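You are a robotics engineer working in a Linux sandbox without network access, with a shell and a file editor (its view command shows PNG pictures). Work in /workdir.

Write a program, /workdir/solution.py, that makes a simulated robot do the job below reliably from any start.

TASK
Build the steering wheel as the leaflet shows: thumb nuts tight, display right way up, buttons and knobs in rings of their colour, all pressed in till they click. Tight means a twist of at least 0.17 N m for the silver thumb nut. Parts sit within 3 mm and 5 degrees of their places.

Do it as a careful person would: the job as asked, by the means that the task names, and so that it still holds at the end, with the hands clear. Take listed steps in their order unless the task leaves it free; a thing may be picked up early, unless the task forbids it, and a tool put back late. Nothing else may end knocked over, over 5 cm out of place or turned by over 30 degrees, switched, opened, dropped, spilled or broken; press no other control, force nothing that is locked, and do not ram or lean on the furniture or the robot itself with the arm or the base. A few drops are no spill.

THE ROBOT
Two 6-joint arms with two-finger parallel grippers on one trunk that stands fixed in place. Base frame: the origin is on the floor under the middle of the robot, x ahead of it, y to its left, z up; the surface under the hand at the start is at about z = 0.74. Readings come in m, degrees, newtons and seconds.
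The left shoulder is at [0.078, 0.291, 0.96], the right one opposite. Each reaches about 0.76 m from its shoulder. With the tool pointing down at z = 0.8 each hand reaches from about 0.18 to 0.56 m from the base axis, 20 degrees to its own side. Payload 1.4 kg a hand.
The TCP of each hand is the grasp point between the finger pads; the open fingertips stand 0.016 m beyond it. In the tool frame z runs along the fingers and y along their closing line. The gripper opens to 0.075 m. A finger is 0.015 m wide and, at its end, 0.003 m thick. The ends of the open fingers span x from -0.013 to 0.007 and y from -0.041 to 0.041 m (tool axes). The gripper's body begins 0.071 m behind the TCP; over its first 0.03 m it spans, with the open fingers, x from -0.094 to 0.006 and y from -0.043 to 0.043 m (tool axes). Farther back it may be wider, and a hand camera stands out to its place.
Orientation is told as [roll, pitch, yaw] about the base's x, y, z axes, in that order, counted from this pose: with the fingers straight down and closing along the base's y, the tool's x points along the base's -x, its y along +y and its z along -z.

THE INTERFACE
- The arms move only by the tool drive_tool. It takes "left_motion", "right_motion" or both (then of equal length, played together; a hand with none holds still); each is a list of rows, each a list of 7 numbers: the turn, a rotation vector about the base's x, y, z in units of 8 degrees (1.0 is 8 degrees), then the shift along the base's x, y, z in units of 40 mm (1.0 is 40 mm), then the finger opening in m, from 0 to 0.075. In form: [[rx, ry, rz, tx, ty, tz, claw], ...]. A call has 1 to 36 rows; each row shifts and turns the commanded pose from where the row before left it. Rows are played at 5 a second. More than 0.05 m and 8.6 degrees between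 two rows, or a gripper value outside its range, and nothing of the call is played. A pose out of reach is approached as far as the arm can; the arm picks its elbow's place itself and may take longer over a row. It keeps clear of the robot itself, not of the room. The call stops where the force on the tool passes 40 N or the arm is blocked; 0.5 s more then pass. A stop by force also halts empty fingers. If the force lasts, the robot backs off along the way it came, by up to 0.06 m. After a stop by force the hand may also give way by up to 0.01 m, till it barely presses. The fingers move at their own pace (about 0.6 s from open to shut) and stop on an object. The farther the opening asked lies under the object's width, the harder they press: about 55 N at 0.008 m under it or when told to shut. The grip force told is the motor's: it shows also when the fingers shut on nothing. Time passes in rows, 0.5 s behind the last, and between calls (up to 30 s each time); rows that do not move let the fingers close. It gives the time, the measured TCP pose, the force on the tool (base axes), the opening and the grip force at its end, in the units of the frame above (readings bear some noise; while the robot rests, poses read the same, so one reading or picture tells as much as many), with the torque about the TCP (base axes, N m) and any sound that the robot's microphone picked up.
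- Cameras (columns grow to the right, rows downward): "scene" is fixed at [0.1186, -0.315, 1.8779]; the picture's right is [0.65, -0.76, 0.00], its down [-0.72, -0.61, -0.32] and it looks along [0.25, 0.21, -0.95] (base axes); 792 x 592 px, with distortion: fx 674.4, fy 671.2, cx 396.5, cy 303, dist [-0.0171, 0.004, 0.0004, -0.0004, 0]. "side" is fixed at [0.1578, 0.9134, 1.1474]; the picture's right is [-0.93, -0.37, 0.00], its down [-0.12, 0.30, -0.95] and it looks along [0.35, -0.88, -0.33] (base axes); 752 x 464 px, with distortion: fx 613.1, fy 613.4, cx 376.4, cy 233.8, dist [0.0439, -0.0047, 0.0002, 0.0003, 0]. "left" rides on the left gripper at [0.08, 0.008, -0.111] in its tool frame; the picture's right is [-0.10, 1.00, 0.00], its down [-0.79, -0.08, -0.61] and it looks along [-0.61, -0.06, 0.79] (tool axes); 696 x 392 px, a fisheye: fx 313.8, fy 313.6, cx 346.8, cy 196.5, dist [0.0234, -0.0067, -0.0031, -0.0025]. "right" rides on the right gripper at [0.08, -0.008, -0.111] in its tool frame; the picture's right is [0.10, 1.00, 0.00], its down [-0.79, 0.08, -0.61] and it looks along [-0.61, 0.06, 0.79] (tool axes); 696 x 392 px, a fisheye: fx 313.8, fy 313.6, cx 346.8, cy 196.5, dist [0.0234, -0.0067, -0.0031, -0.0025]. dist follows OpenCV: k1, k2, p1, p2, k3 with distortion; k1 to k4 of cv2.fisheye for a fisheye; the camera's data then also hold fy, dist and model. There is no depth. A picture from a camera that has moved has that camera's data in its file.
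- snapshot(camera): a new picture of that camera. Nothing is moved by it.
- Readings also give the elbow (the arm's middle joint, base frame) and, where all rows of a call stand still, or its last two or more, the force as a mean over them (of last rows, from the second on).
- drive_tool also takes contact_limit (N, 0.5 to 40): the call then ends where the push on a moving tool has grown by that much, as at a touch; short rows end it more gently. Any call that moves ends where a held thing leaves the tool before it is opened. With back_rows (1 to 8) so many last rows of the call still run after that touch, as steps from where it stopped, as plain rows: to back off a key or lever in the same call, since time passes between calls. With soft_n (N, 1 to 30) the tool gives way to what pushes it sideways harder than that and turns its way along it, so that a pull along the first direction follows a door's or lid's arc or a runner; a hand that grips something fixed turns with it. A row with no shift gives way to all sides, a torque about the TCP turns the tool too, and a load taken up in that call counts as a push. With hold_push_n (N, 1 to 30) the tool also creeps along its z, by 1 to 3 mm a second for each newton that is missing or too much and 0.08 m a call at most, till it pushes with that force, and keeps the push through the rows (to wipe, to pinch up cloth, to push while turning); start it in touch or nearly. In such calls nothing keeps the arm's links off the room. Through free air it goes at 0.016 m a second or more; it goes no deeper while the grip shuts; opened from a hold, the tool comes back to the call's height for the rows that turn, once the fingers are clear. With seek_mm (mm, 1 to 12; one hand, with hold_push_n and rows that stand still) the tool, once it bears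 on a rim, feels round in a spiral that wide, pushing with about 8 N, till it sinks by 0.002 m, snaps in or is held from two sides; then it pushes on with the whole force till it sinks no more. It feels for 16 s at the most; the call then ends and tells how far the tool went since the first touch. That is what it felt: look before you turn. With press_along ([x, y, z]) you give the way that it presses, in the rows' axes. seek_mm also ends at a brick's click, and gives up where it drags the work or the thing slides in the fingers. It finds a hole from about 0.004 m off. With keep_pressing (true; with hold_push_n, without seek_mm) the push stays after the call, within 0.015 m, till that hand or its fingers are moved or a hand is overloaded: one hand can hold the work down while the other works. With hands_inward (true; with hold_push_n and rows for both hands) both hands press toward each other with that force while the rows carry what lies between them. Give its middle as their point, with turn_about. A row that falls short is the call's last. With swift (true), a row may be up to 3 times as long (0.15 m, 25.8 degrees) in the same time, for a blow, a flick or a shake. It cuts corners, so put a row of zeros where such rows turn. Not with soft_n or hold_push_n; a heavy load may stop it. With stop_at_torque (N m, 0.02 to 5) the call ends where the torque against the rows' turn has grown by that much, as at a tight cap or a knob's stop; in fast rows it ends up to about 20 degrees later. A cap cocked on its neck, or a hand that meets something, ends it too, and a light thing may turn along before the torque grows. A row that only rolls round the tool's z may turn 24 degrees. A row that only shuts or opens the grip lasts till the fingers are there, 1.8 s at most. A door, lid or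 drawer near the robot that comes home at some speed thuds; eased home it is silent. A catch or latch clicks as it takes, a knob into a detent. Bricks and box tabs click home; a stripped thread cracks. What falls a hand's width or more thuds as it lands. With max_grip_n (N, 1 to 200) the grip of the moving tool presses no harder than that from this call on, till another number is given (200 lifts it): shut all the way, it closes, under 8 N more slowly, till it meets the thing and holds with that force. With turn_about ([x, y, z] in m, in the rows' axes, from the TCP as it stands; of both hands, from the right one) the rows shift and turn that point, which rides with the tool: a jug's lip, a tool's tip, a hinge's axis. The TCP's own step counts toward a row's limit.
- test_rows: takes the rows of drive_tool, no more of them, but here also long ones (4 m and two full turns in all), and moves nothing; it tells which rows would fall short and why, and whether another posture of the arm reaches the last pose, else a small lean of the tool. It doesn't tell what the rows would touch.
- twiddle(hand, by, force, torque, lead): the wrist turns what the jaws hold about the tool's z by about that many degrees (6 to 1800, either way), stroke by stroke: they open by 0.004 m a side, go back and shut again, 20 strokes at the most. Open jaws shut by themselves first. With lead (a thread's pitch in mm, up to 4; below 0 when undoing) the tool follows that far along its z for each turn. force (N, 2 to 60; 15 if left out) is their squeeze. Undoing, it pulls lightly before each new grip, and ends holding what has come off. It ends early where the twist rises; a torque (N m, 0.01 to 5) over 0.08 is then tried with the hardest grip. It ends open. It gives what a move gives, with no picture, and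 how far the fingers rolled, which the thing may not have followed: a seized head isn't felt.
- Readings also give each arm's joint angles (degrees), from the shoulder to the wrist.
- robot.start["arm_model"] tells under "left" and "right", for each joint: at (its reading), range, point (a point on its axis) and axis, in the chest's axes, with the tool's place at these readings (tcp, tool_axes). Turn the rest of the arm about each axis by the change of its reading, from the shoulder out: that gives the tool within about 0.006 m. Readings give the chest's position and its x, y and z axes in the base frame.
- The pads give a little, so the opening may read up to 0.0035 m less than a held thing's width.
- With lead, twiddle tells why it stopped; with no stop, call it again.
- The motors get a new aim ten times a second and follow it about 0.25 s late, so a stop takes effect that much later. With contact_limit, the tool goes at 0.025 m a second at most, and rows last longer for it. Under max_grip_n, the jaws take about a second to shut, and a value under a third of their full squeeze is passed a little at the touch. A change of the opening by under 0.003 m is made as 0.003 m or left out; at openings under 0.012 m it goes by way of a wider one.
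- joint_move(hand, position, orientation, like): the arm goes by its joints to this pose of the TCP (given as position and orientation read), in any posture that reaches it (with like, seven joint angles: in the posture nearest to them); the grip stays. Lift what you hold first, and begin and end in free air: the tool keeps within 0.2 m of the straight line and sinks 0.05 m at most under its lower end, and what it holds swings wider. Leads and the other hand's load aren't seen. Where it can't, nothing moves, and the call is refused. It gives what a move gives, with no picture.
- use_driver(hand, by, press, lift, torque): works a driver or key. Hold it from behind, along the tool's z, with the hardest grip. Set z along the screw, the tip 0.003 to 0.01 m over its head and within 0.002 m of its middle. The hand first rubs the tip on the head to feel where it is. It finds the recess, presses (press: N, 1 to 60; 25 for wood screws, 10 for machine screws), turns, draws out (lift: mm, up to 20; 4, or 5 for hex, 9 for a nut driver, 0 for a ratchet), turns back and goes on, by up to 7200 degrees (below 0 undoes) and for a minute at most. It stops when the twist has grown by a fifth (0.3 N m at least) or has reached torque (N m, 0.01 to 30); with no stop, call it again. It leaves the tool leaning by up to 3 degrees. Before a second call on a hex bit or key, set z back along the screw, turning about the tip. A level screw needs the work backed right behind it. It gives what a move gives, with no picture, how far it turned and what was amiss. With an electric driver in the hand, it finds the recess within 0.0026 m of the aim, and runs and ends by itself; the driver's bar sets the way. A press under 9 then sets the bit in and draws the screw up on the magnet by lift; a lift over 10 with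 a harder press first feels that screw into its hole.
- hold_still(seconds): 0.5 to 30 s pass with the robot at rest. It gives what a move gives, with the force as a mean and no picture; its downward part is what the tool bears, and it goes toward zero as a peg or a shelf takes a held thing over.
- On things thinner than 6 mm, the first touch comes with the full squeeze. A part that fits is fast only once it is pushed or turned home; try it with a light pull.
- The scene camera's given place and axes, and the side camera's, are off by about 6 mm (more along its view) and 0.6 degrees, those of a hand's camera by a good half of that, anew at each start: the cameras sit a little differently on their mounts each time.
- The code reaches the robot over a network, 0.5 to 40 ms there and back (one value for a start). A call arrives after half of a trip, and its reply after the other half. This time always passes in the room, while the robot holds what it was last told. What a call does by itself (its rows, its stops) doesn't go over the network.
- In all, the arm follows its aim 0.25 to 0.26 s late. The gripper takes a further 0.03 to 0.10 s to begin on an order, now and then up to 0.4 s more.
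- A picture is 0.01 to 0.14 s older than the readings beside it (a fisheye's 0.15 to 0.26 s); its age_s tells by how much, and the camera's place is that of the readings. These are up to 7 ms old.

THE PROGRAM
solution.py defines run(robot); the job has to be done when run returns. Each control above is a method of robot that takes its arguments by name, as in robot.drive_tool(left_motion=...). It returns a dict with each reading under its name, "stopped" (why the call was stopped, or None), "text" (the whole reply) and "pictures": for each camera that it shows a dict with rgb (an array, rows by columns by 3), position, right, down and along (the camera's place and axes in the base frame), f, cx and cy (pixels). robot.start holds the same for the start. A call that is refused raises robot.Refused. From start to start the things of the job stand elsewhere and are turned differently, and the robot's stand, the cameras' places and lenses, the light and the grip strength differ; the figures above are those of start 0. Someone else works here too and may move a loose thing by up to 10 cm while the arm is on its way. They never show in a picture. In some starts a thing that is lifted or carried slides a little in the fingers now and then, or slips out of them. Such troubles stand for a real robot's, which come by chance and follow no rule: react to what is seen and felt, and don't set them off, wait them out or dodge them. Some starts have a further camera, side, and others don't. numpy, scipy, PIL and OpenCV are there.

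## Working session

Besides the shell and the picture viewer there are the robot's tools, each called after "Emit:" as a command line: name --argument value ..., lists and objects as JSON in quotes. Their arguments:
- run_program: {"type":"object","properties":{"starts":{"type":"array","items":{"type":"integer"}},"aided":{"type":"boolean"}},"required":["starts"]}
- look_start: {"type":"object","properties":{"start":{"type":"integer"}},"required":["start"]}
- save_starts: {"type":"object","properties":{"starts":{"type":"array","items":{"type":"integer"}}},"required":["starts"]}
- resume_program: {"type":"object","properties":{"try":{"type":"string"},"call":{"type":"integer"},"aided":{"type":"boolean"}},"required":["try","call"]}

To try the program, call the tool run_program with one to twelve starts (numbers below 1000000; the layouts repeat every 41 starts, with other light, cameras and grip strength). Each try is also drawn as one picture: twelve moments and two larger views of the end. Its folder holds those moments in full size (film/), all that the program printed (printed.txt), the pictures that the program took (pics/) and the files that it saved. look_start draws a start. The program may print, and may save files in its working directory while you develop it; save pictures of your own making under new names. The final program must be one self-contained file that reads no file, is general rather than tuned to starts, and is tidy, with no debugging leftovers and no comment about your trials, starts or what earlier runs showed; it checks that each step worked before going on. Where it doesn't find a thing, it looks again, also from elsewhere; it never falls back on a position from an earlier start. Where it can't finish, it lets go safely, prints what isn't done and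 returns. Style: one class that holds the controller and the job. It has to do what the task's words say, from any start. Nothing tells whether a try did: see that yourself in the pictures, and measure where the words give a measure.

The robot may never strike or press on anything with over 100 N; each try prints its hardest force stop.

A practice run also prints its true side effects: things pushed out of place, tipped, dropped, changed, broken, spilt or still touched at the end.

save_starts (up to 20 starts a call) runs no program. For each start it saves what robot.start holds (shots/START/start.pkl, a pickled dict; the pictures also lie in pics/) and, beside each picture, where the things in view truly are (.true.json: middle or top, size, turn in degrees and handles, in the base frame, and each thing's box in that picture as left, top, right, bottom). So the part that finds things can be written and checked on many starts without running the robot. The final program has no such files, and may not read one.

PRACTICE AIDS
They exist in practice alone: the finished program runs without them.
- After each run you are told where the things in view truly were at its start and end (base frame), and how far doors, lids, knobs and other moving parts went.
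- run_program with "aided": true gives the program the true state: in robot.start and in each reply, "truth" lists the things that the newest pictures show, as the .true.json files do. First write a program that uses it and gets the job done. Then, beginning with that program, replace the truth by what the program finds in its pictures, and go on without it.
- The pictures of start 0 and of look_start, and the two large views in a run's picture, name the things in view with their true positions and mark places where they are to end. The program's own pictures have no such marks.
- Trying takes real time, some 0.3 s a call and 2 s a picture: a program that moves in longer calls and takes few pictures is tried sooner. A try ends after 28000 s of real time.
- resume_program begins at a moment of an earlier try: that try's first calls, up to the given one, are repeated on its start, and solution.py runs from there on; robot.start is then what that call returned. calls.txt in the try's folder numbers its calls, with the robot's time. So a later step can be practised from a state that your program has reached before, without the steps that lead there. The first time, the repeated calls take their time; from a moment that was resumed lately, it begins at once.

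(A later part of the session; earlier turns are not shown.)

```bash
cd /workdir && cat src/p4_arm.py src/p5_parts.py
```

```text
# ---------------------------------------------------------------- the arms

TOOL_DOWN = np.diag([-1.0, 1.0, -1.0, 1.0])
UPPER_ARM, FOREARM, FOREARM_BEND = 0.264, math.hypot(0.245, 0.06), math.atan2(0.06, 0.245)
LINKS = ((shift(), "z"), (shift(0.02), "y"), (shift(z=UPPER_ARM), "y"), (shift(0.245, 0, 0.06), "y"), (shift(0.074), "z"), (shift(), "x"))
WRIST_TO_TOOL = pose((0.1663, 0, -0.044), [[0, 0, 1], [0, 1, 0], [-1, 0, 0]])
LOWEST_ANGLES = np.radians([-100, -80, -58, -84, -80, -114])
HIGHEST_ANGLES = np.radians([100, 110, 62, 84, 80, 114])
GIVE = 1 / np.array([290.0, 290.0, 190.0, 25.0, 25.0, 25.0])  # radians for each N m
PAD = np.array([0.0, 0.0, 9 * MM])
FINGER_TIPS = np.array([(x, y, z) for x, z in ((7, 15), (4.5, 16), (-6, 13.3), (-17.4, 0.3)) for y in (3, -3)]) * MM
WIDE_OPEN, SPARE = 0.075, 0.013


def side_of(hand):
    return 1.0 if hand == "left" else -1.0


def other(hand):
    return HANDS[hand == "left"]


def shoulder_of(hand):
    return np.array([0.06, 0.3 * side_of(hand), 0.96])


def tool_pose(position, yaw, pitch, roll=0.0):
    """A tool that points down; with a positive pitch its fingers lean away from its camera, and roll tilts their closing line."""
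    return pose(position) @ spin("z", yaw) @ spin("x", roll) @ spin("y", -pitch) @ TOOL_DOWN


def arm_pose(hand, angles, stand=0.0):
    """The tool's pose at these joint angles, and a point and the direction of each joint's axis; stand shifts the whole arm."""
    T, axes = pose(shoulder_of(hand) + stand), []
    for (link, axis), angle in zip(LINKS, np.degrees(angles).T):
        T = T @ link @ spin(axis, angle)
        axes.append((T[..., :3, 3], T[..., :3, "xyz".index(axis)]))
    return T @ WRIST_TO_TOOL, axes


def arm_angles(hand, poses, stand=0.0):
    """The joint angles for one tool pose or many; beyond its reach the arm is stretched."""
    wrist = poses @ inverse(WRIST_TO_TOOL)
    x, y, z = np.moveaxis(wrist[..., :3, 3] - shoulder_of(hand) - stand, -1, 0)
    swing = np.arctan2(y, x)
    cos, sin = np.cos(swing)[..., None], np.sin(swing)[..., None]
    out = cos * wrist[..., 0, :3] + sin * wrist[..., 1, :3]
    across = cos * wrist[..., 1, :3] - sin * wrist[..., 0, :3]
    up = wrist[..., 2, :3]
    lean, dip = np.arcsin(np.clip(across[..., 0], -1, 1)), np.arctan2(-up[..., 0], out[..., 0])
    roll = np.arctan2(-across[..., 2], across[..., 1])
    far, high = np.hypot(x, y) - 0.02 - 0.074 * np.cos(dip), z + 0.074 * np.sin(dip)
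    bend = np.arccos(np.clip((far ** 2 + high ** 2 - UPPER_ARM ** 2 - FOREARM ** 2) / (2 * UPPER_ARM * FOREARM), -1, 1))
    lift = np.arctan2(far, high) - np.arctan2(FOREARM * np.sin(bend), UPPER_ARM + FOREARM * np.cos(bend))
    elbow = bend + FOREARM_BEND - math.pi / 2
    return np.stack([swing, lift, elbow, dip - lift - elbow, lean, roll], -1)


def joint_effects(axes, point):
    """How each joint moves and turns a point that rides on the tool."""
    return np.array([np.r_[np.cross(axis, point - origin), axis] for origin, axis in axes]).T


def joint_room(angles):
    """Degrees to the nearest limit of a joint."""
    return np.degrees(np.minimum(angles - LOWEST_ANGLES, HIGHEST_ANGLES - angles).min(-1))


def told_tool(reply, hand):
    matrix = Rotation.from_euler("xyz", reply[hand + "_orientation"], degrees=True).as_matrix()
    return pose(reply[hand + "_position"], matrix) @ TOOL_DOWN


def finger_edges(opening):
    """The outlines of the fingers as their own camera sees them."""
    outline = np.array([(7, 22.1, -48), (7, 18, -38), (7, 11.2, -22), (7, 6.7, -10), (7, 4.65, 3), (7, 2.8, 13), (7, 1.2, 14.7),
                        (4.5, 0, 15.5), (-5.8, 0, 13), (-17.4, 0.1, 0), (-36.1, 1.4, -20)]) * MM + (0, opening / 2, 0)
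    return [{"kind": "mark", "points": points, "contrast": (-0.7, -0.7, 0), "spacing": 0.008}
            for points in (outline, outline[::-1] * (1, -1, 1))]


def gripper_solids(opening):
    finger = np.array([(7, 0, 16), (-4, 0, 16), (7, 2.5, 16), (-4, 2.5, 16), (7, 0, -62), (7, 28, -62), (-75, 0, -62), (-75, 26, -62)])
    finger = finger + (0, opening / 2 / MM, 0)
    return [solid(finger), solid(finger * (1, -1, 1)), prism(rectangle(-94, 12, -70, 70), -90, -56)]


def link_solids(axes):
    """The upper arm, the forearm and the wrist, from the joints' axes."""
    joints = [axes[index][0] / MM for index in (1, 2, 3, 4)]
    return [solid(np.concatenate([ball(50, 0)[::3] / MM + end for end in ends])) for ends in zip(joints, joints[1:])]


def gripper_points(opening):
    """Points on the fingers' tips, on the rest of the fingers, and on the gripper's body, its camera and the wrist."""
    half = opening / 2 / MM
    sections = ((15, 2, 3), (13, -6, 3), (7, -11, 4), (0, -17, 5), (-5, -22, 6), (-10, -26, 7), (-16, -32, 9), (-22, -38, 11),
                (-30, -48, 14), (-38, -58, 18), (-46, -73, 23), (-55, -90, 28))
    fingers = np.array([(x, side * (half + y), z) for z, back, thick in sections for side in (1, -1)
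                        for x, y in ((7, 0), (7, thick), ((7 + back) / 2, thick), (back, 0), (back, thick / 2))]) * MM
    body = [(x, y, z) for x in (-94, -40, 12) for y in (-45, -15, 15, 45) for z in (-62, -88)] + [(-94, 0, -105)]
    body += [(x, y, z) for radius, z in ((32, -105), (78, -128), (78, -200)) for x, y in circle(-44, 0, radius, 8)]
    body += [(x, y, z) for x in (70, 103) for y in (-22, 0, 22) for z in (-104, -137)] + [(15, 0, -120), (45, 0, -120)]
    return fingers[fingers[:, 2] > 0], fingers[fingers[:, 2] <= 0], np.array(body) * MM


def opening_for(poses, widths, spare=SPARE):
    """How far to open for these holds; less at a slant, where the lower finger needs the room."""
    return np.minimum(widths + spare * (1 - 0.8 * abs(poses[..., 2, 1])), WIDE_OPEN)


def way_out(T):
    """The steepest way up from a tool pose that does not bring a finger nearer to what is between them."""
    return unit(UP - T[2, 1] * T[:3, 1])


def touching(leans):
    """These leans of the tool, shifted so that its shut fingers touch the origin from above."""
    tips = carry(leans, FINGER_TIPS)
    weights = np.exp(-tips[..., 2:] / MM)
    return pose(-(tips * weights).sum(1) / weights.sum(1)) @ leans


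def box_around(points, yaw=0.0, faces=()):
    """The planes of an eight-sided column up to the top of these points, cut by further faces."""
    angles = np.radians(yaw + 45 * np.arange(8))
    normals = np.array([*np.stack([np.cos(angles), np.sin(angles), np.zeros(8)], 1), UP, *faces])
    return {"planes": np.column_stack([normals, -(points @ normals.T).max(0)]), "middle": points.mean(0),
            "size": np.linalg.norm(points - points.mean(0), axis=1).max()}


def clearance(poses, points, boxes, enough=0.05):
    """For each of many poses, how far these points that ride on it stay off the boxes."""
    gaps = np.full(len(poses), enough)
    extent = np.linalg.norm(points, axis=1).max()
    for box in boxes:
        near = np.linalg.norm(poses[:, :3, 3] - box["middle"], axis=1) < box["size"] + extent + enough
        planes = (box["planes"] @ poses[near]).astype(np.float32)
        heights = planes[..., :3] @ points.T.astype(np.float32) + planes[..., 3:]
        gaps[near] = np.minimum(gaps[near], heights.max(1).min(1))
    return gaps


def gap_to_spikes(poses, opening, spikes):
    """For each of many tool poses, how far the fingers' roots, the gripper's body and its camera stay off these points."""
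    points, roots = carry(inverse(poses), spikes)[:, :, None] / MM, opening / 2 / MM + 18
    low, high = np.array([[(-60, -roots, -62), (5, roots, -42)], [(-94, -45, -88), (12, 45, -62)], [(-74, -30, -200), (-14, 30, -88)],
                          [(-14, -10, -128), (70, 10, -112)], [(70, -22, -137), (103, 22, -104)]]).swapaxes(0, 1)
    return np.maximum(low - points, points - high).max(3).min((1, 2)) * MM


def lowest(poses, points):
    return (poses[:, 2, :3] @ points.T).min(1) + poses[:, 2, 3]


MIDDLE_ANGLES = arm_angles("left", tool_pose(shoulder_of("left") + (0.33, 0, -0.13), 0, 0))
SHELF_FRONT, SHELF_TOP = 0.16, 0.862
SHELF = [prism(rectangle(-60, SHELF_FRONT / MM, y, y + 100), 820, SHELF_TOP / MM) for y in range(-450, 450, 100)]
ROBOT_BOXES = [box_around(at_height(rectangle(-0.2, SHELF_FRONT, -0.45, 0.45), SHELF_TOP)), box_around(at_height(circle(0, 0, 0.06), 1.6))]
ROBOT_BOXES += [box_around(at_height(circle(*shoulder_of(hand)[:2], 0.075), 1.03)) for hand in HANDS]


def is_behind_shelf(eyes, points):
    """Whether the shelf that the arms stand on may hide each point from its eye."""
    rays = eyes - points
    crossing = points + rays * np.clip((SHELF_TOP - points[..., 2:]) / np.maximum(rays[..., 2:], 1 * MM), 0, 1)
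    return (crossing[..., 0] < SHELF_FRONT + 0.012) & (abs(crossing[..., 1]) < 0.46)


# ---------------------------------------------------------------- the things of the job
# The jig's frame has its origin on the table under the hub, x to the right and y away from the robot.
# A part's frame has its origin on the face that comes to rest, with z up.

TABLE = 0.74
STUDS = ((27, 10), (-27, 10), (0, -26))
STUD_TIP = 82
DARK = np.array([-0.7, -0.7, -0.7])
SILVER = ((0.8, 0.8, 1.2), (-7, 0, 7))
WOOD = (5, 0, -5)
RINGS = {"white": (-62, 36), "blue": (62, 36), "yellow": (-65, 72), "orange": (65, 72), "red": (-98, 62),
         "green": (98, 62), "purple": (-54, -36), "gold": (54, -36)}
KNOBS = ("purple", "gold")
BUTTONS = tuple(colour for colour in RINGS if colour not in KNOBS)
CLICKING = ("button", "knob", "display", "grip")
RING_CONTRAST = {"red": (2, 0, 0), "yellow": (0.9, 0.9, 0), "white": (0.5, 0.5, 0.5), "green": (0, 2, 0),
                 "orange": (1.4, 0, 0), "blue": (0, 0, 2), "purple": (1, 0, 1.5), "gold": (0.9, 0.9, 0)}
CAP_CONTRAST = {"red": (2, -2, 0), "yellow": (0.7, 0.7, -1.4), "white": SILVER, "green": (-2, 2, 0),
                "orange": (1.3, 0, -1.3), "blue": (-1, 0, 1), "purple": (0, -1.5, 1.5), "gold": (0.7, 0.7, -1.4)}
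ANY_TURN = tuple(range(0, 360, 15))
NUT_OVERTURNED = shift(z=12.5 * MM) @ spin("y", 180)


def holes(centres, radius, z, contrast=(-1, -1, -1)):
    return [mark(circle(x, y, radius), z, contrast, 0.005) for x, y in centres]


def box_outline(half_x, half_y, radius):
    return rounded(rectangle(radius - half_x, half_x - radius, radius - half_y, half_y - radius), radius)


def turned_body(profile, contrast):
    """A convex body of revolution from pairs of radius and height."""
    return solid(np.concatenate([at_height(circle(0, 0, radius), z) for radius, z in profile]), contrast, 0.005)


def lying(height, axis="y", tilt=0.0, odds=1.0):
    """A way to rest on a level top, and how readily it is believed."""
    return shift(z=height * MM) @ spin(axis, tilt), odds


def holds(places, lows, pitches=np.arange(-28, 57, 4)):
    """Tool poses for these pinches at all pitches, with the fingers' lowest point at each of the heights; the first is the best."""
    index, low, pitch = combinations(range(len(places)), lows, pitches)
    x, y, yaw, width, slant = np.array([(*middle, *more) for middle, *more in places])[index.astype(int)].T
    leans = tool_pose((0, 0, 0), yaw, pitch) @ pose(-PAD)
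    return {"poses": shift(x * MM, y * MM, low * MM - lowest(leans, FINGER_TIPS)) @ leans, "widths": width * MM,
            "fault": slant / 50 + np.hypot(x, y) / 400 + (pitch - 8) ** 2 / 4000 + (low != lows[0]), "lying": np.zeros(len(x), bool)}


def some(ways, chosen):
    return {key: column[chosen] for key, column in ways.items()}


def overhang(ways):
    """How far the fingertips of these holds reach under the part's lower face."""
    return np.maximum(abs(ways["poses"][:, 2, 1]) * ways["widths"] / 2 - lowest(ways["poses"], FINGER_TIPS), 0.0)


def one_way(T, width):
    return {"poses": T[None], "widths": np.array([width])}


def corner_holds(outline, low):
    """Pinches from each corner of a rounded triangle to the side that lies opposite, square to it or at a slant."""
    points, places = along_loop(at_height(outline, 0), 0.5)[0][:, :2], []
    for (corner, facing), slant in itertools.product(zip(STUDS, (-53.1, 53.1, 0)), range(-24, 25, 8)):
        frame = spin("z", facing + slant)[:2, :2]
        across, along = ((points - corner) @ frame).T
        near, far = along[abs(across) < 7].min(), along[abs(across) < 7].max()
        if far - near < 66:
            places += [(corner + frame[:, 1] * (near + far) / 2, facing + slant + flip, far - near, slant ** 2 / 8) for flip in (0, 180)]
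    return holds(places, [low])


def round_holds(radius, height, low):
    """Ways to hold a round part that stands, and one that lies with its x downward; the steepest of these can seat it."""
    yaw, pitch = np.array([(0, pitch) for pitch in range(54, 111, 4)] + [(180, -pitch) for pitch in range(46, 103, 4)]).T
    leans, steep = tool_pose((0, 0, 0), yaw, pitch), (0 < pitch) & (pitch < 78)
    tips, z = carry(leans, FINGER_TIPS), height / 2 * MM - carry(leans, [PAD])[:, 0, 2]
    z = np.where(steep, np.maximum(z, 1.2 * MM - tips[..., 2].min(1)), z)
    on_its_side = {"poses": shift((radius - 1.8) * MM - tips[..., 0].max(1), 0, z) @ leans, "widths": np.full(len(z), 2 * radius * MM),
                   "fault": 0.3 + steep * (pitch - 58) ** 2 / 400, "lying": np.ones(len(z), bool)}
    return joined(holds([((0, 0), yaw, 2 * radius, 0) for yaw in ANY_TURN], [low]), on_its_side)


def long_holds(width):
    return holds([((x, 0), yaw, width, abs(x)) for x in (0, -12, 12) for yaw in (0, 180)], [2.5])


def leaning_holds(width, height, overlap=4.5):
    """Pinches from the foot of a block's near side to its far upper edge, for a hand that leans to reach far."""
    roll, yaw, pitch, skew, short = combinations(range(4, 23, 2), (0, 180), (24, 30, 36, 40, 44, 48, 50, 53), (0, 4, 8), (0, 13, 25))
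    cos, sin = np.cos(np.radians(roll)), np.sin(np.radians(roll))
    foot = np.minimum((height * cos - width * sin - overlap) / cos, 2.5)
    near, far = np.maximum(foot, 0) * sin - width / 2 * cos, width / 2 * cos + height * sin
    poses = spin("x", roll) @ shift(0, (near + far) / 2 * MM, (width / 2 * sin + foot * cos) * MM) @ touching(tool_pose((0, 0, 0), yaw, pitch))
    ahead = np.sign(poses[:, 0, 2])
    return {"poses": shift(-ahead * short * MM) @ spin("z", skew * ahead) @ poses, "widths": (far - near + skew / 8) * MM,
            "fault": 0.2 + (roll / 25) ** 2 + (pitch - 8) ** 2 / 8000 + skew / 100 + (short / 50) ** 2, "lying": np.zeros(len(roll), bool)}


def joined(*tables):
    return {key: np.concatenate([ways[key] for ways in tables]) for key in tables[0]}


def skin_of(item):
    """Points all over a small part; a long one is taken without its pins."""
    if is_round(item):
        corners = corners_of(item["shape"])
        return np.linspace(corners, corners * (1, 1, 0) + item["core"], 4).reshape(-1, 3)
    corners = item["shape"][0]["points"]
    section = corners[ConvexHull(corners[:, 1:]).vertices] * (0, 1, 1)
    section = np.concatenate([section, along_loop(section, 3 * MM)[0]])
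    return np.linspace(*(section + (sign * (corners[:, 0].max() - 3 * MM), 0, 0) for sign in (1, -1)), 45).reshape(-1, 3)


def rough_holds(item, T, floor):
    """Pinches on a part at T from any side and at a slant, as deep as the floor lets them go."""
    long, skin = is_long(item), skin_of(item)
    yaw, pitch, roll, outward = combinations(range(0, 360, 6 if long else 12), (-32, -16, 0, 16, 30, 38, 44, 49), range(-40, 41, 4), range(1 + long))
    poses = inverse(T) @ tool_pose(carry(T, item["core"]), yaw, pitch, roll) @ pose(-PAD)
    along, _, up = np.degrees(np.arcsin(np.minimum(abs(poses[:, :3, 1]), 1.0))).T
    poses[:, 0, 3] -= outward * np.sign(poses[:, 0, 2]) * np.maximum(skin[:, 0].max() - (10 + 0.5 * along) * MM, 0.0)
    slant = (along / 45) ** 2 + (up / item["slant"]) ** 2 if long else np.minimum(up, 90 - up) / 90
    fault = slant + (pitch - 8) ** 2 / 4000 + roll ** 2 / 1500 + 0.2 * outward
    fit = np.maximum(*(joint_room(arm_angles(hand, T @ poses @ shift(z=-0.035))) for hand in HANDS)) > -4
    if long:
        fit &= (along < (31 if floor > TABLE else 54)) & (up < item["slant"])
    elif T[2, 2] < -0.75:
        fit &= (pitch < -30) | (pitch > 40)
    best = np.flatnonzero(fit)[np.argsort(fault[fit])[:3000]]
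    poses, fault, leans = poses[best], fault[best], T @ poses[best]
    x, y, z = np.moveaxis(carry(inverse(poses), skin).astype(np.float32), -1, 0)
    lifts = unit(leans[:, 2, :3] * (1, 0, 1))
    across = (unit(poses[:, :3, 1] * (not long, 1, 1)) @ skin.T).astype(np.float32)

    def reaches(values, rise):
        """The extremes of these values among the points that the fingers cover when they have risen by so much."""
        u, w = x - (rise * lifts[:, 0])[:, None], 15.5 * MM - z + (rise * lifts[:, 2])[:, None]
        covered = (w > np.maximum(0.2 * (4.5 * MM - u), 0)) & (u < 7 * MM) & (u > -4 * MM - 0.87 * w)
        return np.array([np.where(covered, sign * values, -1.0).max(1) for sign in (1, -1)])

    rise = 0.0
    for _ in range(2):
        sides = reaches(y, rise - 1 * MM)
        widths, middles = sides.sum(0), (sides[0] - sides[1]) / 2
        tips = lowest(leans @ shift(y=middles), FINGER_TIPS) - abs(leans[:, 2, 1]) * opening_for(leans, widths) / 2
        rise = np.maximum(floor - 0.5 * MM - tips, 0.0) / np.linalg.norm(leans[:, 2, :3:2], axis=1)
    missed = [(np.array([across.max(1), -across.min(1)]) - reaches(across, rise + margin * MM)).max(0) / MM for margin in (2.0, 5.0)]
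    ways = {"poses": poses @ pose(rise[:, None] * lifts) @ shift(y=middles), "widths": widths, "fault": fault + 0.15 * np.minimum(missed[1], 4)}
    return some(ways, (widths < WIDE_OPEN - 0.007) & (missed[0] < 1.5))


def thing(name, shape, paint, around, rests, turns=(0,), **more):
    """A thing's edges, its colours, points just off it, its ways to rest and the turns that leave it the same."""
    return {"name": name, "shape": shape, "paint": paint, "halo": around, "turns": turns,
            "rests": [T for T, _ in rests], "odds": [odds for _, odds in rests], "proud": 0.0, "lay": [0], "clear": 0.68, "shows": 0.5, **more}


def jig():
    base, hub, label = rectangle(-139.8, 139.8, -85.1, 39.5), circle(0, 0, 37, 48), rectangle(-30.3, 30.3, -82.9, -69.4)
    shape = [wall(base, 0, 7, ((-2.2, 0, 1.2), (-3, 0, 3))), mark(label, 7, (1.6, 0.4, -0.6)), wall(hub, 34, 40, SILVER, 0.012),
             prism(base, 0, 6.8), prism(circle(0, 0, 36.5), 34, 39.8), prism(circle(0, 0, 27), 7, 34)]
    shape += [prism(circle(x, -52.4, 6), 7, 58, ((1.5, 1, 0), (-5, 0, 6))) for x in (-105.4, 105.4)]
    shape += [prism(circle(x, y, 3, 8), 40, STUD_TIP) for x, y in STUDS]
    shape += [prism(circle(x, y, 6.5, 8), 7, 10) for x in (-128, 128) for y in (-74, 28)]
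    paint = [patch(base, 7, "grey", 1, 4, [circle(0, 0, 50), label]), patch(hub, 40, "white", 0.6)]
    spikes = np.array([(x, y, STUD_TIP) for x, y in STUDS] + [(x, -52.4, 58) for x in (-105.4, 105.4)]) * MM
    return thing("jig", shape, paint, halo(base, 3, (6, 12, 20)), [lying(0)], top=(base, 7, "grey"), spikes=spikes, clear=0.58)


def board(name, half_x, half_y, height, radius, centres, sockets, covered=()):
    """A wooden board with holes that parts stand in."""
    outline = rectangle(-half_x, half_x, -half_y, half_y)
    shape = [prism(outline, 0, height, WOOD, 0.02)] + holes(centres, radius, height)
    return thing(name, shape, [patch(outline, height, "wood", 1, 3, covered)], halo(outline, height / 2, (7, 13, 22)),
                 [lying(0)], top=(outline, height, "wood"),
                 sockets=[(kind, shift(x * MM, y * MM, height * MM) @ spin("z", yaw)) for kind, x, y, yaw in sockets])


def rack():
    centres = [(x, 0) for x in range(-120, 121, 48)]
    return board("rack", 140, 20, 18, 6.3, centres, [("button", x, y, 0) for x, y in centres])


def tray():
    centres = [(-95, 20), (-95, -20), (-37, 20), (-37, -20), (35, 32), (85, 32), (30, -32), (90, -32)]
    sockets = [("grip", -95, 0, 90), ("grip", -37, 0, 90), ("display", 60, 32, 0), ("knob", 30, -32, 0), ("knob", 90, -32, 0)]
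    return board("tray", 120, 60, 12, 3.8, centres, sockets, [rectangle(15, 105, 5, 60)])


def leaflet():
    sheet, rest = rectangle(-210, 210, 0, 297), lying(3, "x", 60)
    panels = [rectangle(112, 190, 18, 68), rectangle(20, 85, 28, 68), rectangle(-185, -125, 212, 232), rectangle(125, 178, 216, 238)]
    bench, _, _ = patch(rectangle(-210, 210, -30, 0), 1, "bench")
    paint = [patch(panel, 0, "dark") for panel in panels] + [patch(sheet, 0, "paper", 2, 4, panels)]
    return thing("leaflet", [prism(sheet, -4, 0, SILVER, 0.02)], paint + [(carry(inverse(rest[0]), bench), "bench", 2)],
                 halo(panels[0], 0, 12), [rest], ground="paper", clear=0.44)


def paddle_bar():
    outline = mirrored([(8.8, -37.7), (14.3, -35.3), (34.1, -18.6), (39.2, -15.1), (46.6, -12.8), (76, -10), (78.3, -32.8),
                        (80.9, -34.9), (95.3, -30.4), (97.8, -22.8), (97.9, 24.8), (95.4, 32.7), (81.7, 37), (78.4, 36.3),
                        (76.5, 16.5), (37.4, 22)])
    pieces = (rectangle(-98, -77, -34, 36), rectangle(77, 98, -34, 36), rectangle(-77, 77, -11, 19),
              np.array([(-38, -11), (-10, -37), (10, -37), (38, -11)]))
    shape = [wall(outline, 0, 4, (-0.9, 0, 0.9), 0.012)] + holes(STUDS, 3.45, 4, (1.2, 0, -1.2))
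    lobes = [((x, y), yaw, 20, 0) for x in (-87.5, 87.5) for y in (-23, 27) for yaw in (90, -90)]
    return thing("paddle bar", shape + [prism(piece, 0.5, 3.9) for piece in pieces], [patch(outline, 4, "blue")],
                 halo(outline, 2, (4, 8)), [lying(22), lying(0, odds=0.8)], kind="plate", depth=(STUD_TIP - 40) * MM, seat=shift(z=40 * MM),
                 holds=holds(lobes, [-5, 0.7]), lay=[], blocks=rectangle(-60, 60, -40, 40))


def wheel_plate():
    outline = mirrored([(39.4, -61.8), (74.8, -62), (88.6, -63.2), (100.5, -65.7), (110.5, -67.4), (119.8, -63.4), (128, -56.7),
                        (130.3, -44.9), (130.9, -9.3), (130.2, 28.2), (128.1, 52.1), (121.5, 66.7), (112.2, 80.4),
                        (97.2, 85.7), (78.8, 89.1), (39.4, 89.7)])
    shape, paint = [wall(outline, 0, 4, DARK), prism(outline * 0.98, 0.5, 3.9)], [patch(outline, 4, "rubber", 1, 4)]
    for colour, (x, y) in RINGS.items():
        outer, inner = (14.5, 10.9) if colour in KNOBS else (11.25, 7.4)
        contrast = np.array(RING_CONTRAST[colour])
        shape += [mark(circle(x, y, outer, 32), 4, contrast), mark(circle(x, y, inner, 32), 4, -contrast)]
        paint.append((at_height(circle(x, y, (outer + inner) / 2, 10), 4) * MM, colour, 0.06))
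    rims = [((x, -8), yaw, 29.5, 0) for x in (-115, 115) for yaw in (90, -90)]
    return thing("wheel plate", shape, paint, halo(outline, 2, (5, 10, 18)), [lying(22), lying(0, odds=0.8)], top=(outline, 4, "black"),
                 kind="plate", depth=(STUD_TIP - 58) * MM, seat=shift(z=58 * MM), holds=holds(rims, [-5, 0.7]), lay=[],
                 blocks=rectangle(-60, 60, -40, 40), clear=0.57)


def triangle(name, colour, height, seat, low):
    outline = rounded(STUDS, 9.25, 24)
    if colour == "white":
        shape = [mark(outline, height, SILVER, 0.008), prism(outline, 0, height)]
    else:
        shape = [prism(outline, 0, height, (1.2, -1.2, 0), 0.008)]
    on_edge = [(shift(z=gap * MM) @ spin("x", 90) @ spin("z", yaw), 0.65) for gap, yaw in ((19.3, 180), (24.9, 53.1), (24.9, -53.1))]
    return thing(name, shape + holes(STUDS, 3.35, height), [patch(outline, height, colour, 1, 2, [circle(*stud, 3) for stud in STUDS])],
                 halo(outline, height * 0.7, 6), [lying(0), *on_edge], top=(outline, height, colour), kind="plate",
                 depth=(STUD_TIP - seat) * MM, seat=shift(z=seat * MM), holds=corner_holds(outline, low))


def thumb_nut(number):
    outline = circle(0, 0, 11.22, 24)
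    shape = [mark(outline, 12.5, SILVER, 0.005), prism(outline, 0, 12.5)] + holes([(0, 0)], 3.04, 12.5)
    paint = [patch(outline, 12.5, "white", 1, 1.5, [circle(0, 0, 3.5)]), patch(circle(0, 0, 1.6), 12.2, "dark", 0.4, 0)]
    return thing(f"thumb nut {number + 1}", shape, paint, halo(outline, 8, 7), [lying(0), lying(11, "y", 90, 0.75)], ANY_TURN,
                 kind="nut", depth=12 * MM, proud=6 * MM, seat=shift(*np.r_[STUDS[number], 70] * MM), holds=round_holds(11, 12.5, 2.5),
                 core=6.3 * MM * UP, lay=[0, 1], shows=0.8)


def button(colour):
    shape = [turned_body([(8.88, 0), (8.88, 9.1), (6, 12.55)], CAP_CONTRAST[colour]),
             turned_body([(4.6, -11.9), (5.48, -10.9), (5.48, 0)], (-1, -1, 0))]
    return thing(colour + " button", shape, [(ball(6, 6.5), colour, 1), (ball(3.3, -7.5), "dark", 0.5)], ball(17, 6.5),
                 [lying(9, "y", 90), lying(8.6, "y", 73), lying(12.1, odds=0.85), lying(13.1, "y", 180, 0.8)], ANY_TURN,
                 kind="button", depth=12 * MM, proud=1 * MM, seat=shift(*np.r_[RINGS[colour], 62] * MM), holds=round_holds(9, 9.3, 2),
                 core=4.7 * MM * UP)


def knob(colour):
    shape = [turned_body([(11.1, 0), (11.1, 11.3), (8.6, 14)], CAP_CONTRAST[colour]), prism(circle(0, 0, 4, 8), -8, 0)]
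    paint = [patch(circle(0, 0, 11), 7, colour)]
    return thing(colour + " knob", shape, paint, ball(20, 7), [lying(8), lying(11.1, "y", 90, 0.75), lying(8.4, "y", 49, 0.75), lying(14, "y", 180, 0.75)], ANY_TURN,
                 kind="knob", depth=8 * MM, proud=1 * MM, seat=shift(*np.r_[RINGS[colour], 62] * MM), holds=round_holds(11, 11.3, 2.5),
                 core=5.7 * MM * UP, lay=[0, 1])


def display():
    outline, screen = box_outline(41, 21.5, 3), rectangle(-35.3, 35.3, -16.3, 10.9)
    shape = [prism(outline, 0, 15.5, (-0.7, -0.7, 0), 0.025), mark(screen, 15.5, (0, 1, 0), 0.006)]
    paint = [patch(screen, 15.5, "screen"), patch(outline, 15.5, "dark", 1, 1.2, [screen])]
    return thing("display", shape + [prism(circle(x, 0, 3, 8), -8, 0) for x in (-25, 25)], paint, halo(outline, 10, 5),
                 [lying(8), lying(7.3, "x", 23, 0.85), lying(7.3, "x", -23, 0.85)],
                 kind="display", depth=8 * MM, proud=1.5 * MM, seat=shift(0, 62 * MM, 62 * MM),
                 holds=joined(long_holds(44), leaning_holds(44, 16)), core=8 * MM * UP, slant=23)


def grip(side):
    corner = 5.7 * unit(np.array([(1, 0, 0), (0, 1, 0), (0, 0, 1), (1, 1, 1), *itertools.permutations((0.87, 0.5, 0))]))
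    body = np.concatenate([(corner + (40.7, 8.3, 3.5)) * signs for signs in itertools.product((1, -1), repeat=3)]) + 9.2 * UP
    shape = [solid(body, ((-3.2, 0, 2.5), (1.2, 1.2, 1.2)), 0.008)] + [prism(circle(x, 0, 2.8, 8), -8, 0, DARK, 0.003) for x in (-20, 20)]
    outline = box_outline(46, 14, 3)
    paint = [patch(outline, 9.2, "rubber", 1, 3), (np.array([(x, 0, z) for x in (-20, 20) for z in (-3.5, -6)]) * MM, "rubber", 0.2)]
    return thing(side + " grip", shape, paint, halo(outline, 9.2, 7),
                 [lying(8), lying(7.6, "x", 42, 0.95), lying(14, "x", 90, 0.95), lying(18.4, "x", 180, 0.7)], (0, 180),
                 kind="grip", depth=8 * MM, proud=1.5 * MM, seat=shift(-116 * MM * side_of(side), -10 * MM, 62 * MM) @ spin("z", 90),
                 holds=long_holds(28), core=9.2 * MM * UP, slant=70, lay=[0, 2], unseen_on=("grey", "black"), shows=0.8)


def make_fixtures():
    return [jig(), rack(), tray(), leaflet()]


def make_parts():
    """The parts in the leaflet's order, each with its seat on the jig and the ways to hold it."""
    plates = [paddle_bar(), triangle("spacer", "white", 14, 44, 3), wheel_plate(), triangle("clamp plate", "red", 8, 62, 1.2)]
    return (plates + [thumb_nut(number) for number in range(3)] + [button(colour) for colour in BUTTONS]
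            + [knob(colour) for colour in KNOBS] + [display()] + [grip(side) for side in HANDS])


def corners_of(shape):
    return np.concatenate([feature["points"] for feature in shape])


def middle_of(item):
    return item["paint"][0][0].mean(0)


def is_round(item):
    return item["turns"] is ANY_TURN


def is_long(item):
    return "core" in item and not is_round(item)


def facing(item, poses, eye):
    """These poses of a thing; a long part is rolled about its core to face the eye."""
    if not is_long(item):
        return poses
    _, y, z = (np.einsum("ij,ijk->ik", eye - poses[:, :3, 3], poses[:, :3, :3]) - item["core"]).T
    return poses @ pose(item["core"]) @ spin("x", np.degrees(np.arctan2(-y, z))) @ pose(-item["core"])


def lies(item, T):
    """Whether a round part is on its side."""
    return is_round(item) & (abs(T[..., 2, 2]) < 0.75)


def alike(item, A, B):
    """Whether two poses of a thing are much the same."""
    agreement = (A[:3, :3] * (B @ spin("z", item["turns"]))[:, :3, :3]).sum(2)
    return (np.linalg.norm(carry(A, middle_of(item)) - carry(B, middle_of(item))) < 0.018
            and ((agreement[:, 0] > 0.8) & (agreement[:, 2] > 0.975)).any())


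def squared(item, T, width):
    """A part's pose T in the tool's frame once the fingers have shut to this width; None if that fits none of its holds."""
    ways = item["holds"]
    misfit = abs(ways["widths"] - 1 * MM - width)
    if misfit.min() > 2 * MM:
        return None
    if is_round(item):
        T = T @ spin("z", heading(T[1, :2]) - 90)
        T = T @ spin("z", 180 * (T[2, 0] < 0))
    lines = ways["poses"][:, :3, 1] @ T[:3, :3].T
    apart = np.linalg.norm(carry(T @ ways["poses"], [PAD])[:, 0] - PAD, axis=1)
    best = np.argmin(np.arccos(np.clip(lines[:, 1], -1, 1)) + 10 * apart + 0.25 * (misfit / MM) ** 2)
    axis = np.cross(lines[best], (0, 1, 0))
    T = pose(PAD, turn(unit(axis) * math.atan2(np.linalg.norm(axis), lines[best, 1]))) @ pose(-PAD) @ T
    return shift(y=-(T @ ways["poses"][best])[1, 3]) @ T


def boxes_of(shape, T):
    """Boxes around the solids of a shape."""
    yaw, faces = heading(T[:3, 1]), [T[:3, 2]] * int(0.1 < T[2, 2] < 0.9999)
    return [box_around(carry(T, feature["points"]), yaw, faces) for feature in shape if feature["kind"] == "solid"]
```

```bash
cd /workdir && cat src/p7_core.py
```

```text
# ---------------------------------------------------------------- the controller and the job

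PLAY, PLAY_MEMORY, BACKLASH = math.radians(0.35), math.radians(60), math.radians(0.12)
DETOUR = 0.7
TOUR = ((-51, 0.27, -40), (-45, 0.36, 0), (-35, 0.58, 0), (0, 0.55, 0), (30, 0.4, 0), (-8, 0.38, 0), (10, 0.19, 70))  # angle, reach, yaw


def spread_of(*deviations):
    """A pose's covariance from three deviations in mm and three in degrees."""
    return np.diag(np.r_[np.array(deviations[:3]) * MM, np.radians(deviations[3:])] ** 2)


OFFSETS, STAND = np.diag(np.radians([0.5, 0.5, 0.5, 4, 1.7, 2]) ** 2), spread_of(2.5, 2.5, 2.5, 0, 0, 0)
FIT_NOISE = spread_of(0.25, 0.25, 0.25, 0.12, 0.12, 0.12)
SLIDE = spread_of(4, 0.7, 4, 2, 9, 3)


def lever(point, origin):
    """Turns a step about origin into the same step about point."""
    matrix = np.eye(6)
    matrix[:3, 3:] = np.cross(np.eye(3), point - origin).T
    return matrix


def upright(T):
    U, _, V = np.linalg.svd(T[:3, :3])
    return pose(T[:3, 3], U @ V)


def eased(length):
    """The shares of a way of this length after each row; no row goes farther than 1, and the first and last go less."""
    count = 1
    while True:
        speeds = np.minimum(np.minimum(np.arange(1, count + 1) / 2.0, np.arange(count, 0, -1) / 4.0), 1.0)
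        if speeds.sum() >= length:
            return np.cumsum(speeds) / speeds.sum()
        count += 1


def row_length(step):
    return max(np.linalg.norm(step[:3]) / 0.04, math.degrees(np.linalg.norm(step[3:])) / 8, 1e-6)


class Trouble(Exception):
    """A step did not come off."""


class WheelBuilder:
    """Keeps one Kalman filter over the arms' errors, the cameras' mounts and the things' poses, and does the job."""

    def __init__(self, robot):
        self.robot, self.reading = robot, robot.start
        self.fixtures, self.parts = make_fixtures(), make_parts()
        self.things = {item["name"]: item for item in self.fixtures + self.parts}
        self.known, self.seated, self.done, self.efforts, self.blocks = set(), {}, [], [], []
        self.parked, self.calibrated, self.brought, self.clicked, self.overturned = set(), set(), set(), set(), set()
        self.bare = np.zeros(GRID.shape[:2], bool)
        self.failed_holds, self.tried_places = ({name: [] for name in self.things} for _ in range(2))
        self.false_places = []
        self.held, self.clicks, self.random = None, 0, np.random.default_rng(0)
        self.opening = {hand: min(max(self.reading[hand + "_grip_width"], 0.0), WIDE_OPEN) for hand in HANDS}
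        self.value, self.carrier, self.slot, self.spread = {}, {}, {}, np.zeros((0, 0))
        self.told_mount, self.angles, self.aim = {}, {}, {}
        for hand in HANDS:
            told = told_tool(self.reading, hand)
            self.angles[hand], self.aim[hand] = arm_angles(hand, told), told
            self.told_mount[hand] = inverse(told) @ upright(told_camera(self.reading["pictures"][hand]))
            self.believe(hand + " offset", np.radians([0, 0, 0.6, 0, 0, 0]), OFFSETS)
            self.believe(hand + " stand", np.r_[-1.5 * MM * UP, 0, 0, 0], STAND)
            self.believe(hand + " play", np.zeros(6), np.eye(6) * PLAY ** 2)
            self.believe(hand + " camera", self.told_mount[hand], spread_of(3.5, 2.5, 4, 0.3, 0.3, 0.3), hand)
            self.believe(hand + " fingers", np.eye(4), spread_of(0.1, 0.1, 0.1, 0.05, 0.05, 0.05), hand)

    # ------------------------------------------------------------ what is believed

    def believe(self, name, value, spread, carrier=None, anchor=None):
        """Starts afresh on six unknowns: joint errors, or a pose in the room or in the carrier's tool frame.
        A pose with an anchor is known against that one."""
        if name not in self.slot:
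            self.slot[name] = slice(len(self.spread), len(self.spread) + 6)
            self.spread = np.pad(self.spread, (0, 6))
        rows = self.sensitivity(anchor, value[:3, 3]) if anchor else np.zeros((6, len(self.spread)))
        slot, shared = self.slot[name], rows @ self.spread
        self.spread[slot, :], self.spread[:, slot] = shared, shared.T
        self.spread[slot, slot] = shared @ rows.T + spread
        self.value[name], self.carrier[name] = value, carrier

    def loosen(self, name, spread):
        self.spread[self.slot[name], self.slot[name]] += spread

    def joint_error(self, hand):
        return self.value[hand + " offset"] + self.value[hand + " play"]

    def stand(self, hand):
        """How far an arm is shifted: its joints' offsets turn the tool, but leave it in place amid its reach."""
        read, true = arm_pose(hand, MIDDLE_ANGLES + np.outer((0, 1), self.value[hand + " offset"]))[0][:, :3, 3]
        return self.value[hand + " stand"][:3] + read - true

    def true_arm(self, hand, angles):
        return arm_pose(hand, angles + self.joint_error(hand), self.stand(hand))

    def read_angles(self, hand, poses):
        """What the joints read when the tool truly is at these poses."""
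        return arm_angles(hand, poses, self.stand(hand)) - self.joint_error(hand)

    def tool(self, hand):
        return self.true_arm(hand, self.angles[hand])[0]

    def base(self):
        """The thing that the seats are measured from."""
        return "wheel plate" if "wheel plate" in self.seated else "jig"

    def seat_of(self, part):
        return self.value[self.base()] @ inverse(self.things[self.base()].get("seat", np.eye(4))) @ part["seat"]

    def where(self, name):
        if name in self.seated:
            return self.seat_of(self.things[name])
        carrier = self.carrier[name]
        return self.value[name] if carrier is None else self.tool(carrier) @ self.value[name]

    def resting(self, part):
        """Where a part is, also a nut that only looks the right way up; a round part that lies is taken to have its x downward."""
        T = self.where(part["name"]) @ (NUT_OVERTURNED if part["name"] in self.overturned else np.eye(4))
        return T @ spin("z", heading(-T[2, :2]) * lies(part, T))

    def centre(self, item):
        return carry(self.where(item["name"]), middle_of(item))

    def sensitivity(self, name, point):
        """How all the unknowns move a point that rides on this pose."""
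        rows, carrier = np.zeros((6, len(self.spread))), self.carrier[name]
        frame = np.eye(3)
        if carrier is not None:
            tool, axes = self.true_arm(carrier, self.angles[carrier])
            middle, middle_axes = self.true_arm(carrier, MIDDLE_ANGLES)
            rows[:, self.slot[carrier + " offset"]] = rows[:, self.slot[carrier + " play"]] = joint_effects(axes, point)
            rows[:3, self.slot[carrier + " offset"]] -= joint_effects(middle_axes, middle[:3, 3])[:3]
            rows[:3, self.slot[carrier + " stand"]] = np.eye(3, 6)
            frame = tool[:3, :3]
        rows[:, self.slot[name]] = lever(point, self.where(name)[:3, 3]) @ np.kron(np.eye(2), frame)
        return rows

    def take_reading(self, reply):
        self.reading = reply
        self.clicks += sum(str(reply.get("heard")).count(sound) for sound in ("snap", "click"))
        for hand in HANDS:
            self.follow(hand, told_tool(reply, hand))

    def follow(self, hand, told):
        """The arm is now read at this pose; the farther it went, the less is known of the play in its joints."""
        angles = arm_angles(hand, told)
        moved = np.maximum(abs(angles - self.angles[hand]) - math.radians(0.1), 0.0)
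        kept, slot = math.exp(-np.linalg.norm(moved) / PLAY_MEMORY), self.slot[hand + " play"]
        self.value[hand + " play"] = self.value[hand + " play"] * kept
        self.spread[slot, :] *= kept
        self.spread[:, slot] *= kept
        self.loosen(hand + " play", np.diag((1 - kept ** 2) * PLAY ** 2 + np.minimum(moved, BACKLASH) ** 2))
        self.angles[hand] = angles

    # ------------------------------------------------------------ measuring in pictures

    def settle(self, seconds):
        self.take_reading(self.robot.hold_still(seconds=seconds))

    def snap(self, camera):
        if camera in HANDS and self.angles[camera][2] < math.radians(-35):
            self.settle(0.7)
        picture = self.robot.snapshot(camera=camera)["pictures"][camera]
        if camera in HANDS:
            self.follow(camera, upright(told_camera(picture)) @ inverse(self.told_mount[camera]))
        elif camera + " camera" not in self.value:
            self.believe(camera + " camera", upright(told_camera(picture)), spread_of(7, 7, 10, 0.6, 0.6, 0.6))
        return {**make_view(picture, self.where(camera + " camera"), self.own_solids(camera)), "name": camera}

    def own_solids(self, camera):
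        """The parts of the robot that may stand in a camera's way."""
        solids = list(SHELF)
        for hand in HANDS:
            tool, axes = self.true_arm(hand, self.angles[hand])
            solids += moved_shape(tool, gripper_solids(self.reading[hand + "_grip_width"]))
            if hand != camera:
                solids += link_solids(axes) + moved_shape(tool, [prism(rectangle(-94, 103, -45, 45), -190, -90)])
        return solids

    def things_screens(self, but=None):
        return [planes for name in sorted(self.known - {but}) for planes in screens_of(self.things[name]["shape"], self.where(name))]

    def screens(self, view, but=None):
        """The planes of the solids that may hide a thing from a view's camera."""
        own = [] if but == view["name"] + " fingers" else self.own_solids(view["name"])
        return [body["planes"] for body in own] + self.things_screens(but)

    def relation(self, view, name):
        """How the unknowns move a thing against a view's camera, and the covariance of that."""
        point = self.where(name)[:3, 3]
        rows = self.sensitivity(name, point) - self.sensitivity(view["name"] + " camera", point)
        return rows, rows @ self.spread @ rows.T + spread_of(0.05, 0.05, 0.05, 0.02, 0.02, 0.02)

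    def measure(self, view, name, shape=None, tries=0):
        """Fits a thing's edges to a view within what is known of it, beginning there and at so many random poses around."""
        T, view["camera"] = self.where(name), self.where(view["name"] + " camera")
        (rows, doubt), screens = self.relation(view, name), self.screens(view, name)
        distance = np.linalg.norm(T[:3, 3] - view["camera"][:3, 3])
        reach = int(np.clip(2.5 * math.sqrt(np.trace(doubt[:3, :3])) * view["picture"]["f"] / distance, 5, 26))
        starts = [nudge(T, step) for step in [np.zeros(6), *self.random.multivariate_normal(np.zeros(6), doubt, tries)]]
        fits = [fit_shape(view, shape or self.things[name]["shape"], T, doubt, screens, reach, start) for start in starts]
        most = max(fit["count"] for fit in fits)
        for fit in fits:
            step, whole = step_between(T, fit["pose"]), min(fit["count"] / (0.85 * most), 1.0) if fit["count"] >= 20 else 0.0
            fit.update(rows=rows, doubt=doubt, step=step, merit=fit["share"] * whole - 0.004 * step @ np.linalg.solve(doubt, step))
        return max(fits, key=lambda fit: fit["merit"])

    def accept(self, fit):
        """Lets a fit correct all that is believed."""
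        rows, doubt, information = fit["rows"], fit["doubt"], fit["information"]
        tempered = np.linalg.solve(np.eye(6) + information @ FIT_NOISE, information)
        surprise = np.linalg.solve(np.eye(6) + information @ FIT_NOISE, (inverse(doubt) + information) @ fit["step"])
        damping, gain = inverse(np.eye(6) + tempered @ doubt), self.spread @ rows.T
        change = gain @ damping @ surprise
        self.spread = self.spread - gain @ damping @ tempered @ gain.T
        self.spread = (self.spread + self.spread.T) / 2
        for name, slot in self.slot.items():
            value = self.value[name]
            self.value[name] = value + change[slot] if value.ndim == 1 else nudge(value, change[slot])

    def observe(self, view, name, slack=np.zeros((6, 6)), least=0.45, shape=None):
        """Measures a thing and, if enough of its edges are found, believes the result. It may have moved by the slack."""
        fit = self.measure(view, name, shape)
        if fit["merit"] < 0.85 and fit["count"]:
            self.loosen(name, slack)
            wider = self.measure(view, name, shape, 12)
            small = name in self.things and is_round(self.things[name]) and self.carrier[name]
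            if wider["merit"] > max(fit["merit"] + (0.2 if small else 0.08), least):
                fit = wider
            else:
                self.loosen(name, -slack)
        if fit["merit"] > least:
            self.accept(fit)
        return fit["merit"] > least

    def see(self, hand, name):
        """Measures a thing with a hand's camera; if it does not show, once more when the arm has come to rest."""
        if self.observe(self.snap(hand), name):
            return True
        self.settle(1.0)
        self.loosen(hand + " play", np.eye(6) * PLAY ** 2)
        return self.observe(self.snap(hand), name, least=0.6)

    # ------------------------------------------------------------ finding things

    def tops(self):
        names = [name for name in self.things if name in self.known and (name in self.seated or "seat" not in self.things[name])]
        return [(self.where(name), self.things[name]["top"]) for name in names if "top" in self.things[name]]

    def sockets(self, item):
        """Where a part may stand in holes: on a board, or at its seat once it has been brought there."""
        return [self.where(board["name"]) @ T for board in self.fixtures if board["name"] in self.known
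                for kind, T in board.get("sockets", ()) if kind == item.get("kind")] + (
            [self.seat_of(item) @ shift(z=item["proud"] / 2)] if item["name"] in self.brought else [])

    def candidates(self, view, item, near=None):
        """The poses that a thing may have in a view, each with a score for its colours and its edges."""
        view["camera"] = self.where(view["name"] + " camera")
        screens, found = self.screens(view, item["name"]), []
        blind = screens_of(self.things["leaflet"]["shape"], self.where("leaflet")) if "leaflet" in self.known else ()
        for option in sightings(view, item, self.tops() if "seat" in item else (), self.sockets(item), near, blind):
            rivals = sum(other["rest"] == option["rest"] for other in found)
            if (len(found) < 10 or rivals < 3) and not is_hidden(option, screens):
                reach = 10 if near else 6
                fit = fit_shape(view, item["shape"], option["pose"], spread_of(3, 3, 0.1, 0.1, 0.1, 4), screens, reach)
                edges = (0.5 + 0.5 * min(fit["share"], 1.0)) ** (1 + is_long(item))
                found.append({**option, **fit, "score": option["paint"] * edges})
        return found

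    def credit(self, sighting):
        """A sighting's score, less if it is partly covered, and less where things were seen before that were not there."""
        view, item = sighting["view"], sighting["item"]
        shown = seen_at(view, view["open"], carry(sighting["pose"], item["halo"])).mean() if "core" in item else 1.0
        misses = sum(np.linalg.norm(centre_of(sighting) - place) < 0.035 for place in self.false_places)
        return sighting["score"] * (0.4 + 0.6 * shown) * 0.7 ** misses

    def spot(self, view, items, earlier):
        """Looks for these things in a view, the large ones first, and believes the best of these sightings and the earlier ones."""
        self.known -= {item["name"] for item in items}
        chosen = {}
        for _, group in itertools.groupby(items, lambda item: (item.get("kind") is None, item.get("kind") == "plate")):
            options, taken = [], []
            for item in group:
                kept = [{**earlier[item["name"]], "pose": self.where(item["name"])}] if item["name"] in earlier else []
                if not kept or kept[0]["credit"] < item["clear"]:
                    options += [{**option, "credit": self.credit(option)} for option in self.candidates(view, item) if option["score"] > 0.4]
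                options += kept
            for option in sorted(options, key=lambda option: -option["credit"]):
                name, apart = option["item"]["name"], all(np.linalg.norm(centre_of(option) - place) > 0.028 for place in taken)
                if name not in chosen and apart and not is_hidden(option, self.things_screens()):
                    if option["view"] is view:
                        self.note(view, option)
                    self.known.add(name)
                    chosen[name] = option
                    taken.append(centre_of(option))
        return chosen

    def forget(self, part, place):
        """The part is not at this place, where it was seen."""
        self.known.discard(part["name"])
        self.false_places.append(place)

    def note(self, view, sighting):
        name, tilt = sighting["item"]["name"], 9 if lies(sighting["item"], sighting["pose"]) else 0.2
        if sighting["item"].get("kind") == "nut" and name in self.value and sighting["pose"][:3, 2] @ self.where(name)[:3, 2] < -0.7:
            self.overturned ^= {name}
        self.believe(name, sighting["pose"], spread_of(25, 25, 0.4, tilt, tilt, 9))
        self.known.add(name)
        rows, doubt = self.relation(view, name)
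        firm = sighting["information"] + inverse(spread_of(3, 3, 3, 30, 30, 30))
        self.accept({"rows": rows, "doubt": doubt, "information": firm, "step": np.zeros(6)})

    def look_at(self, hand, target, yaw=0.0, pitch=10.0, distance=0.2):
        """A view of a point from the hand's camera, taken as nearly from this way and distance as the arm can."""
        yaws, pitches, distances = combinations(range(-120, 121, 15), range(-20, 61, 10), distance * np.array([1, 1.2, 1.5, 2]))
        leans = tool_pose((0, 0, 0), heading(target - shoulder_of(hand)) + yaws, pitches)
        cameras = leans @ self.value[hand + " camera"]
        poses = pose(target - unit(cameras[:, :3, 2] - 0.25 * cameras[:, :3, 1]) * distances[:, None] - cameras[:, :3, 3]) @ leans
        ease = self.ease(hand, shift(z=-0.02) @ poses, WIDE_OPEN, self.obstacles())
        eyes, solids = (poses @ self.value[hand + " camera"])[:, :3, 3], self.things_screens()
        covered = sum(hidden(target, eyes, planes, margin) for planes in solids for margin in (0.0, 0.02))
        covered += 3 * is_behind_shelf(eyes, target)
        cost = 3.0 * covered + ((yaws - yaw) / 40) ** 2 + ((pitches - pitch) / 35) ** 2 + ((distances - distance) / 0.08) ** 2
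        cost += 100 * np.maximum(0.5 - ease, 0)
        self.opening[hand] = WIDE_OPEN
        if ease[cost.argmin()] > 0:
            self.travel(hand, poses[cost.argmin()])
        return self.snap(hand)

    def take_turn(self, hand):
        """Makes room for this hand and, the first time, learns its errors from several views of the work."""
        self.park(other(hand))
        if hand not in self.calibrated and "jig" in self.known:
            for yaw, pitch, distance in ((0, 0, 0.3), (45, 20, 0.24), (80, -10, 0.28), (0, 35, 0.22), (-45, 20, 0.24), (-80, -10, 0.26)):
                view = self.look_at(hand, carry(self.where("jig"), (0, -0.025, 0.03)), yaw, pitch, distance)
                self.observe(view, hand + " fingers", least=0.3, shape=finger_edges(self.reading[hand + "_grip_width"]))
                if self.observe(view, self.base()):
                    self.calibrated.add(hand)

    def distrust(self, hand):
        """Has this hand learn its errors anew."""
        self.calibrated.discard(hand)
        self.loosen(hand + " offset", 0.2 * OFFSETS)
        self.loosen(hand + " stand", STAND)

    def views_of_the_bench(self):
        """Views that show the whole bench between them: from above with the arms aside, then from the hands."""
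        for hand in HANDS:
            self.park(hand)
        yield self.snap("scene")
        for hand, (angle, reach, yaw) in itertools.product(HANDS, TOUR):
            self.take_turn(hand)
            target = shoulder_of(hand) * (1, 1, 0) + carry(spin("z", angle * side_of(hand)), (reach, 0, TABLE))
            yield self.look_at(hand, target, yaw * side_of(hand), 0, 0.33)
            if angle == 0:
                yield self.snap("scene")

    def search(self, items):
        """Looks all over the bench until each of these things has shown clearly."""
        self.known -= {item["name"] for item in items}
        best = {}
        for view in self.views_of_the_bench():
            best = self.spot(view, items, best)
            if view["name"] == "scene":
                bench = (seen_at(view, colours_of(view)["bench"], GRID) > 0.5).astype(np.uint8)
                self.bare |= cv2.morphologyEx(bench, cv2.MORPH_CLOSE, np.ones((25, 25))) > 0
            if all(item["name"] in best and best[item["name"]]["credit"] >= item["clear"] for item in items):
                return

    def inspect(self, hand, part):
        """Looks closely at a part until two views agree on it, and at what is around it."""
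        name, target = part["name"], self.centre(part)
        distance = 0.19 + np.linalg.norm(corners_of(part["shape"]), axis=1).max()
        polls = [[{"pose": self.where(name), "score": 0.15}]]
        self.known.discard(name)

        def votes(option):
            return [max((other["score"] for other in poll if alike(part, other["pose"], option["pose"])), default=0.0) for poll in polls]

        for yaw in (40, -40, 0, 80):
            view = self.look_at(hand, target, yaw, 10, distance)
            for item in self.fixtures[1:3] + [self.things[self.base()]]:
                if item["name"] in self.known and np.linalg.norm(self.centre(item) - target) < 0.2:
                    self.observe(view, item["name"], least=0.6)
            polls.append([option for option in self.candidates(view, part, (target, 0.13)) if option["share"] >= 0.45 * (part["kind"] in CLICKING)])
            best = max(polls[-1], key=lambda option: sum(votes(option)) + option["score"] / 10, default={"score": 0.0})
            if best["score"] > 0.4:
                if not (name in self.known and alike(part, best["pose"], self.where(name)) and self.observe(view, name)):
                    self.note(view, best)
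                target = self.centre(part)
                if sum(vote > 0.4 for vote in votes(best)) > 1:
                    break
        if name not in self.known:
            self.forget(part, target)
            raise Trouble(f"the {name} is not where it was")
        for item in self.parts:
            if item["name"] in self.known - {name, *self.seated} and np.linalg.norm(self.centre(item) - target) < 0.07:
                self.observe(view, item["name"], least=0.6)
```

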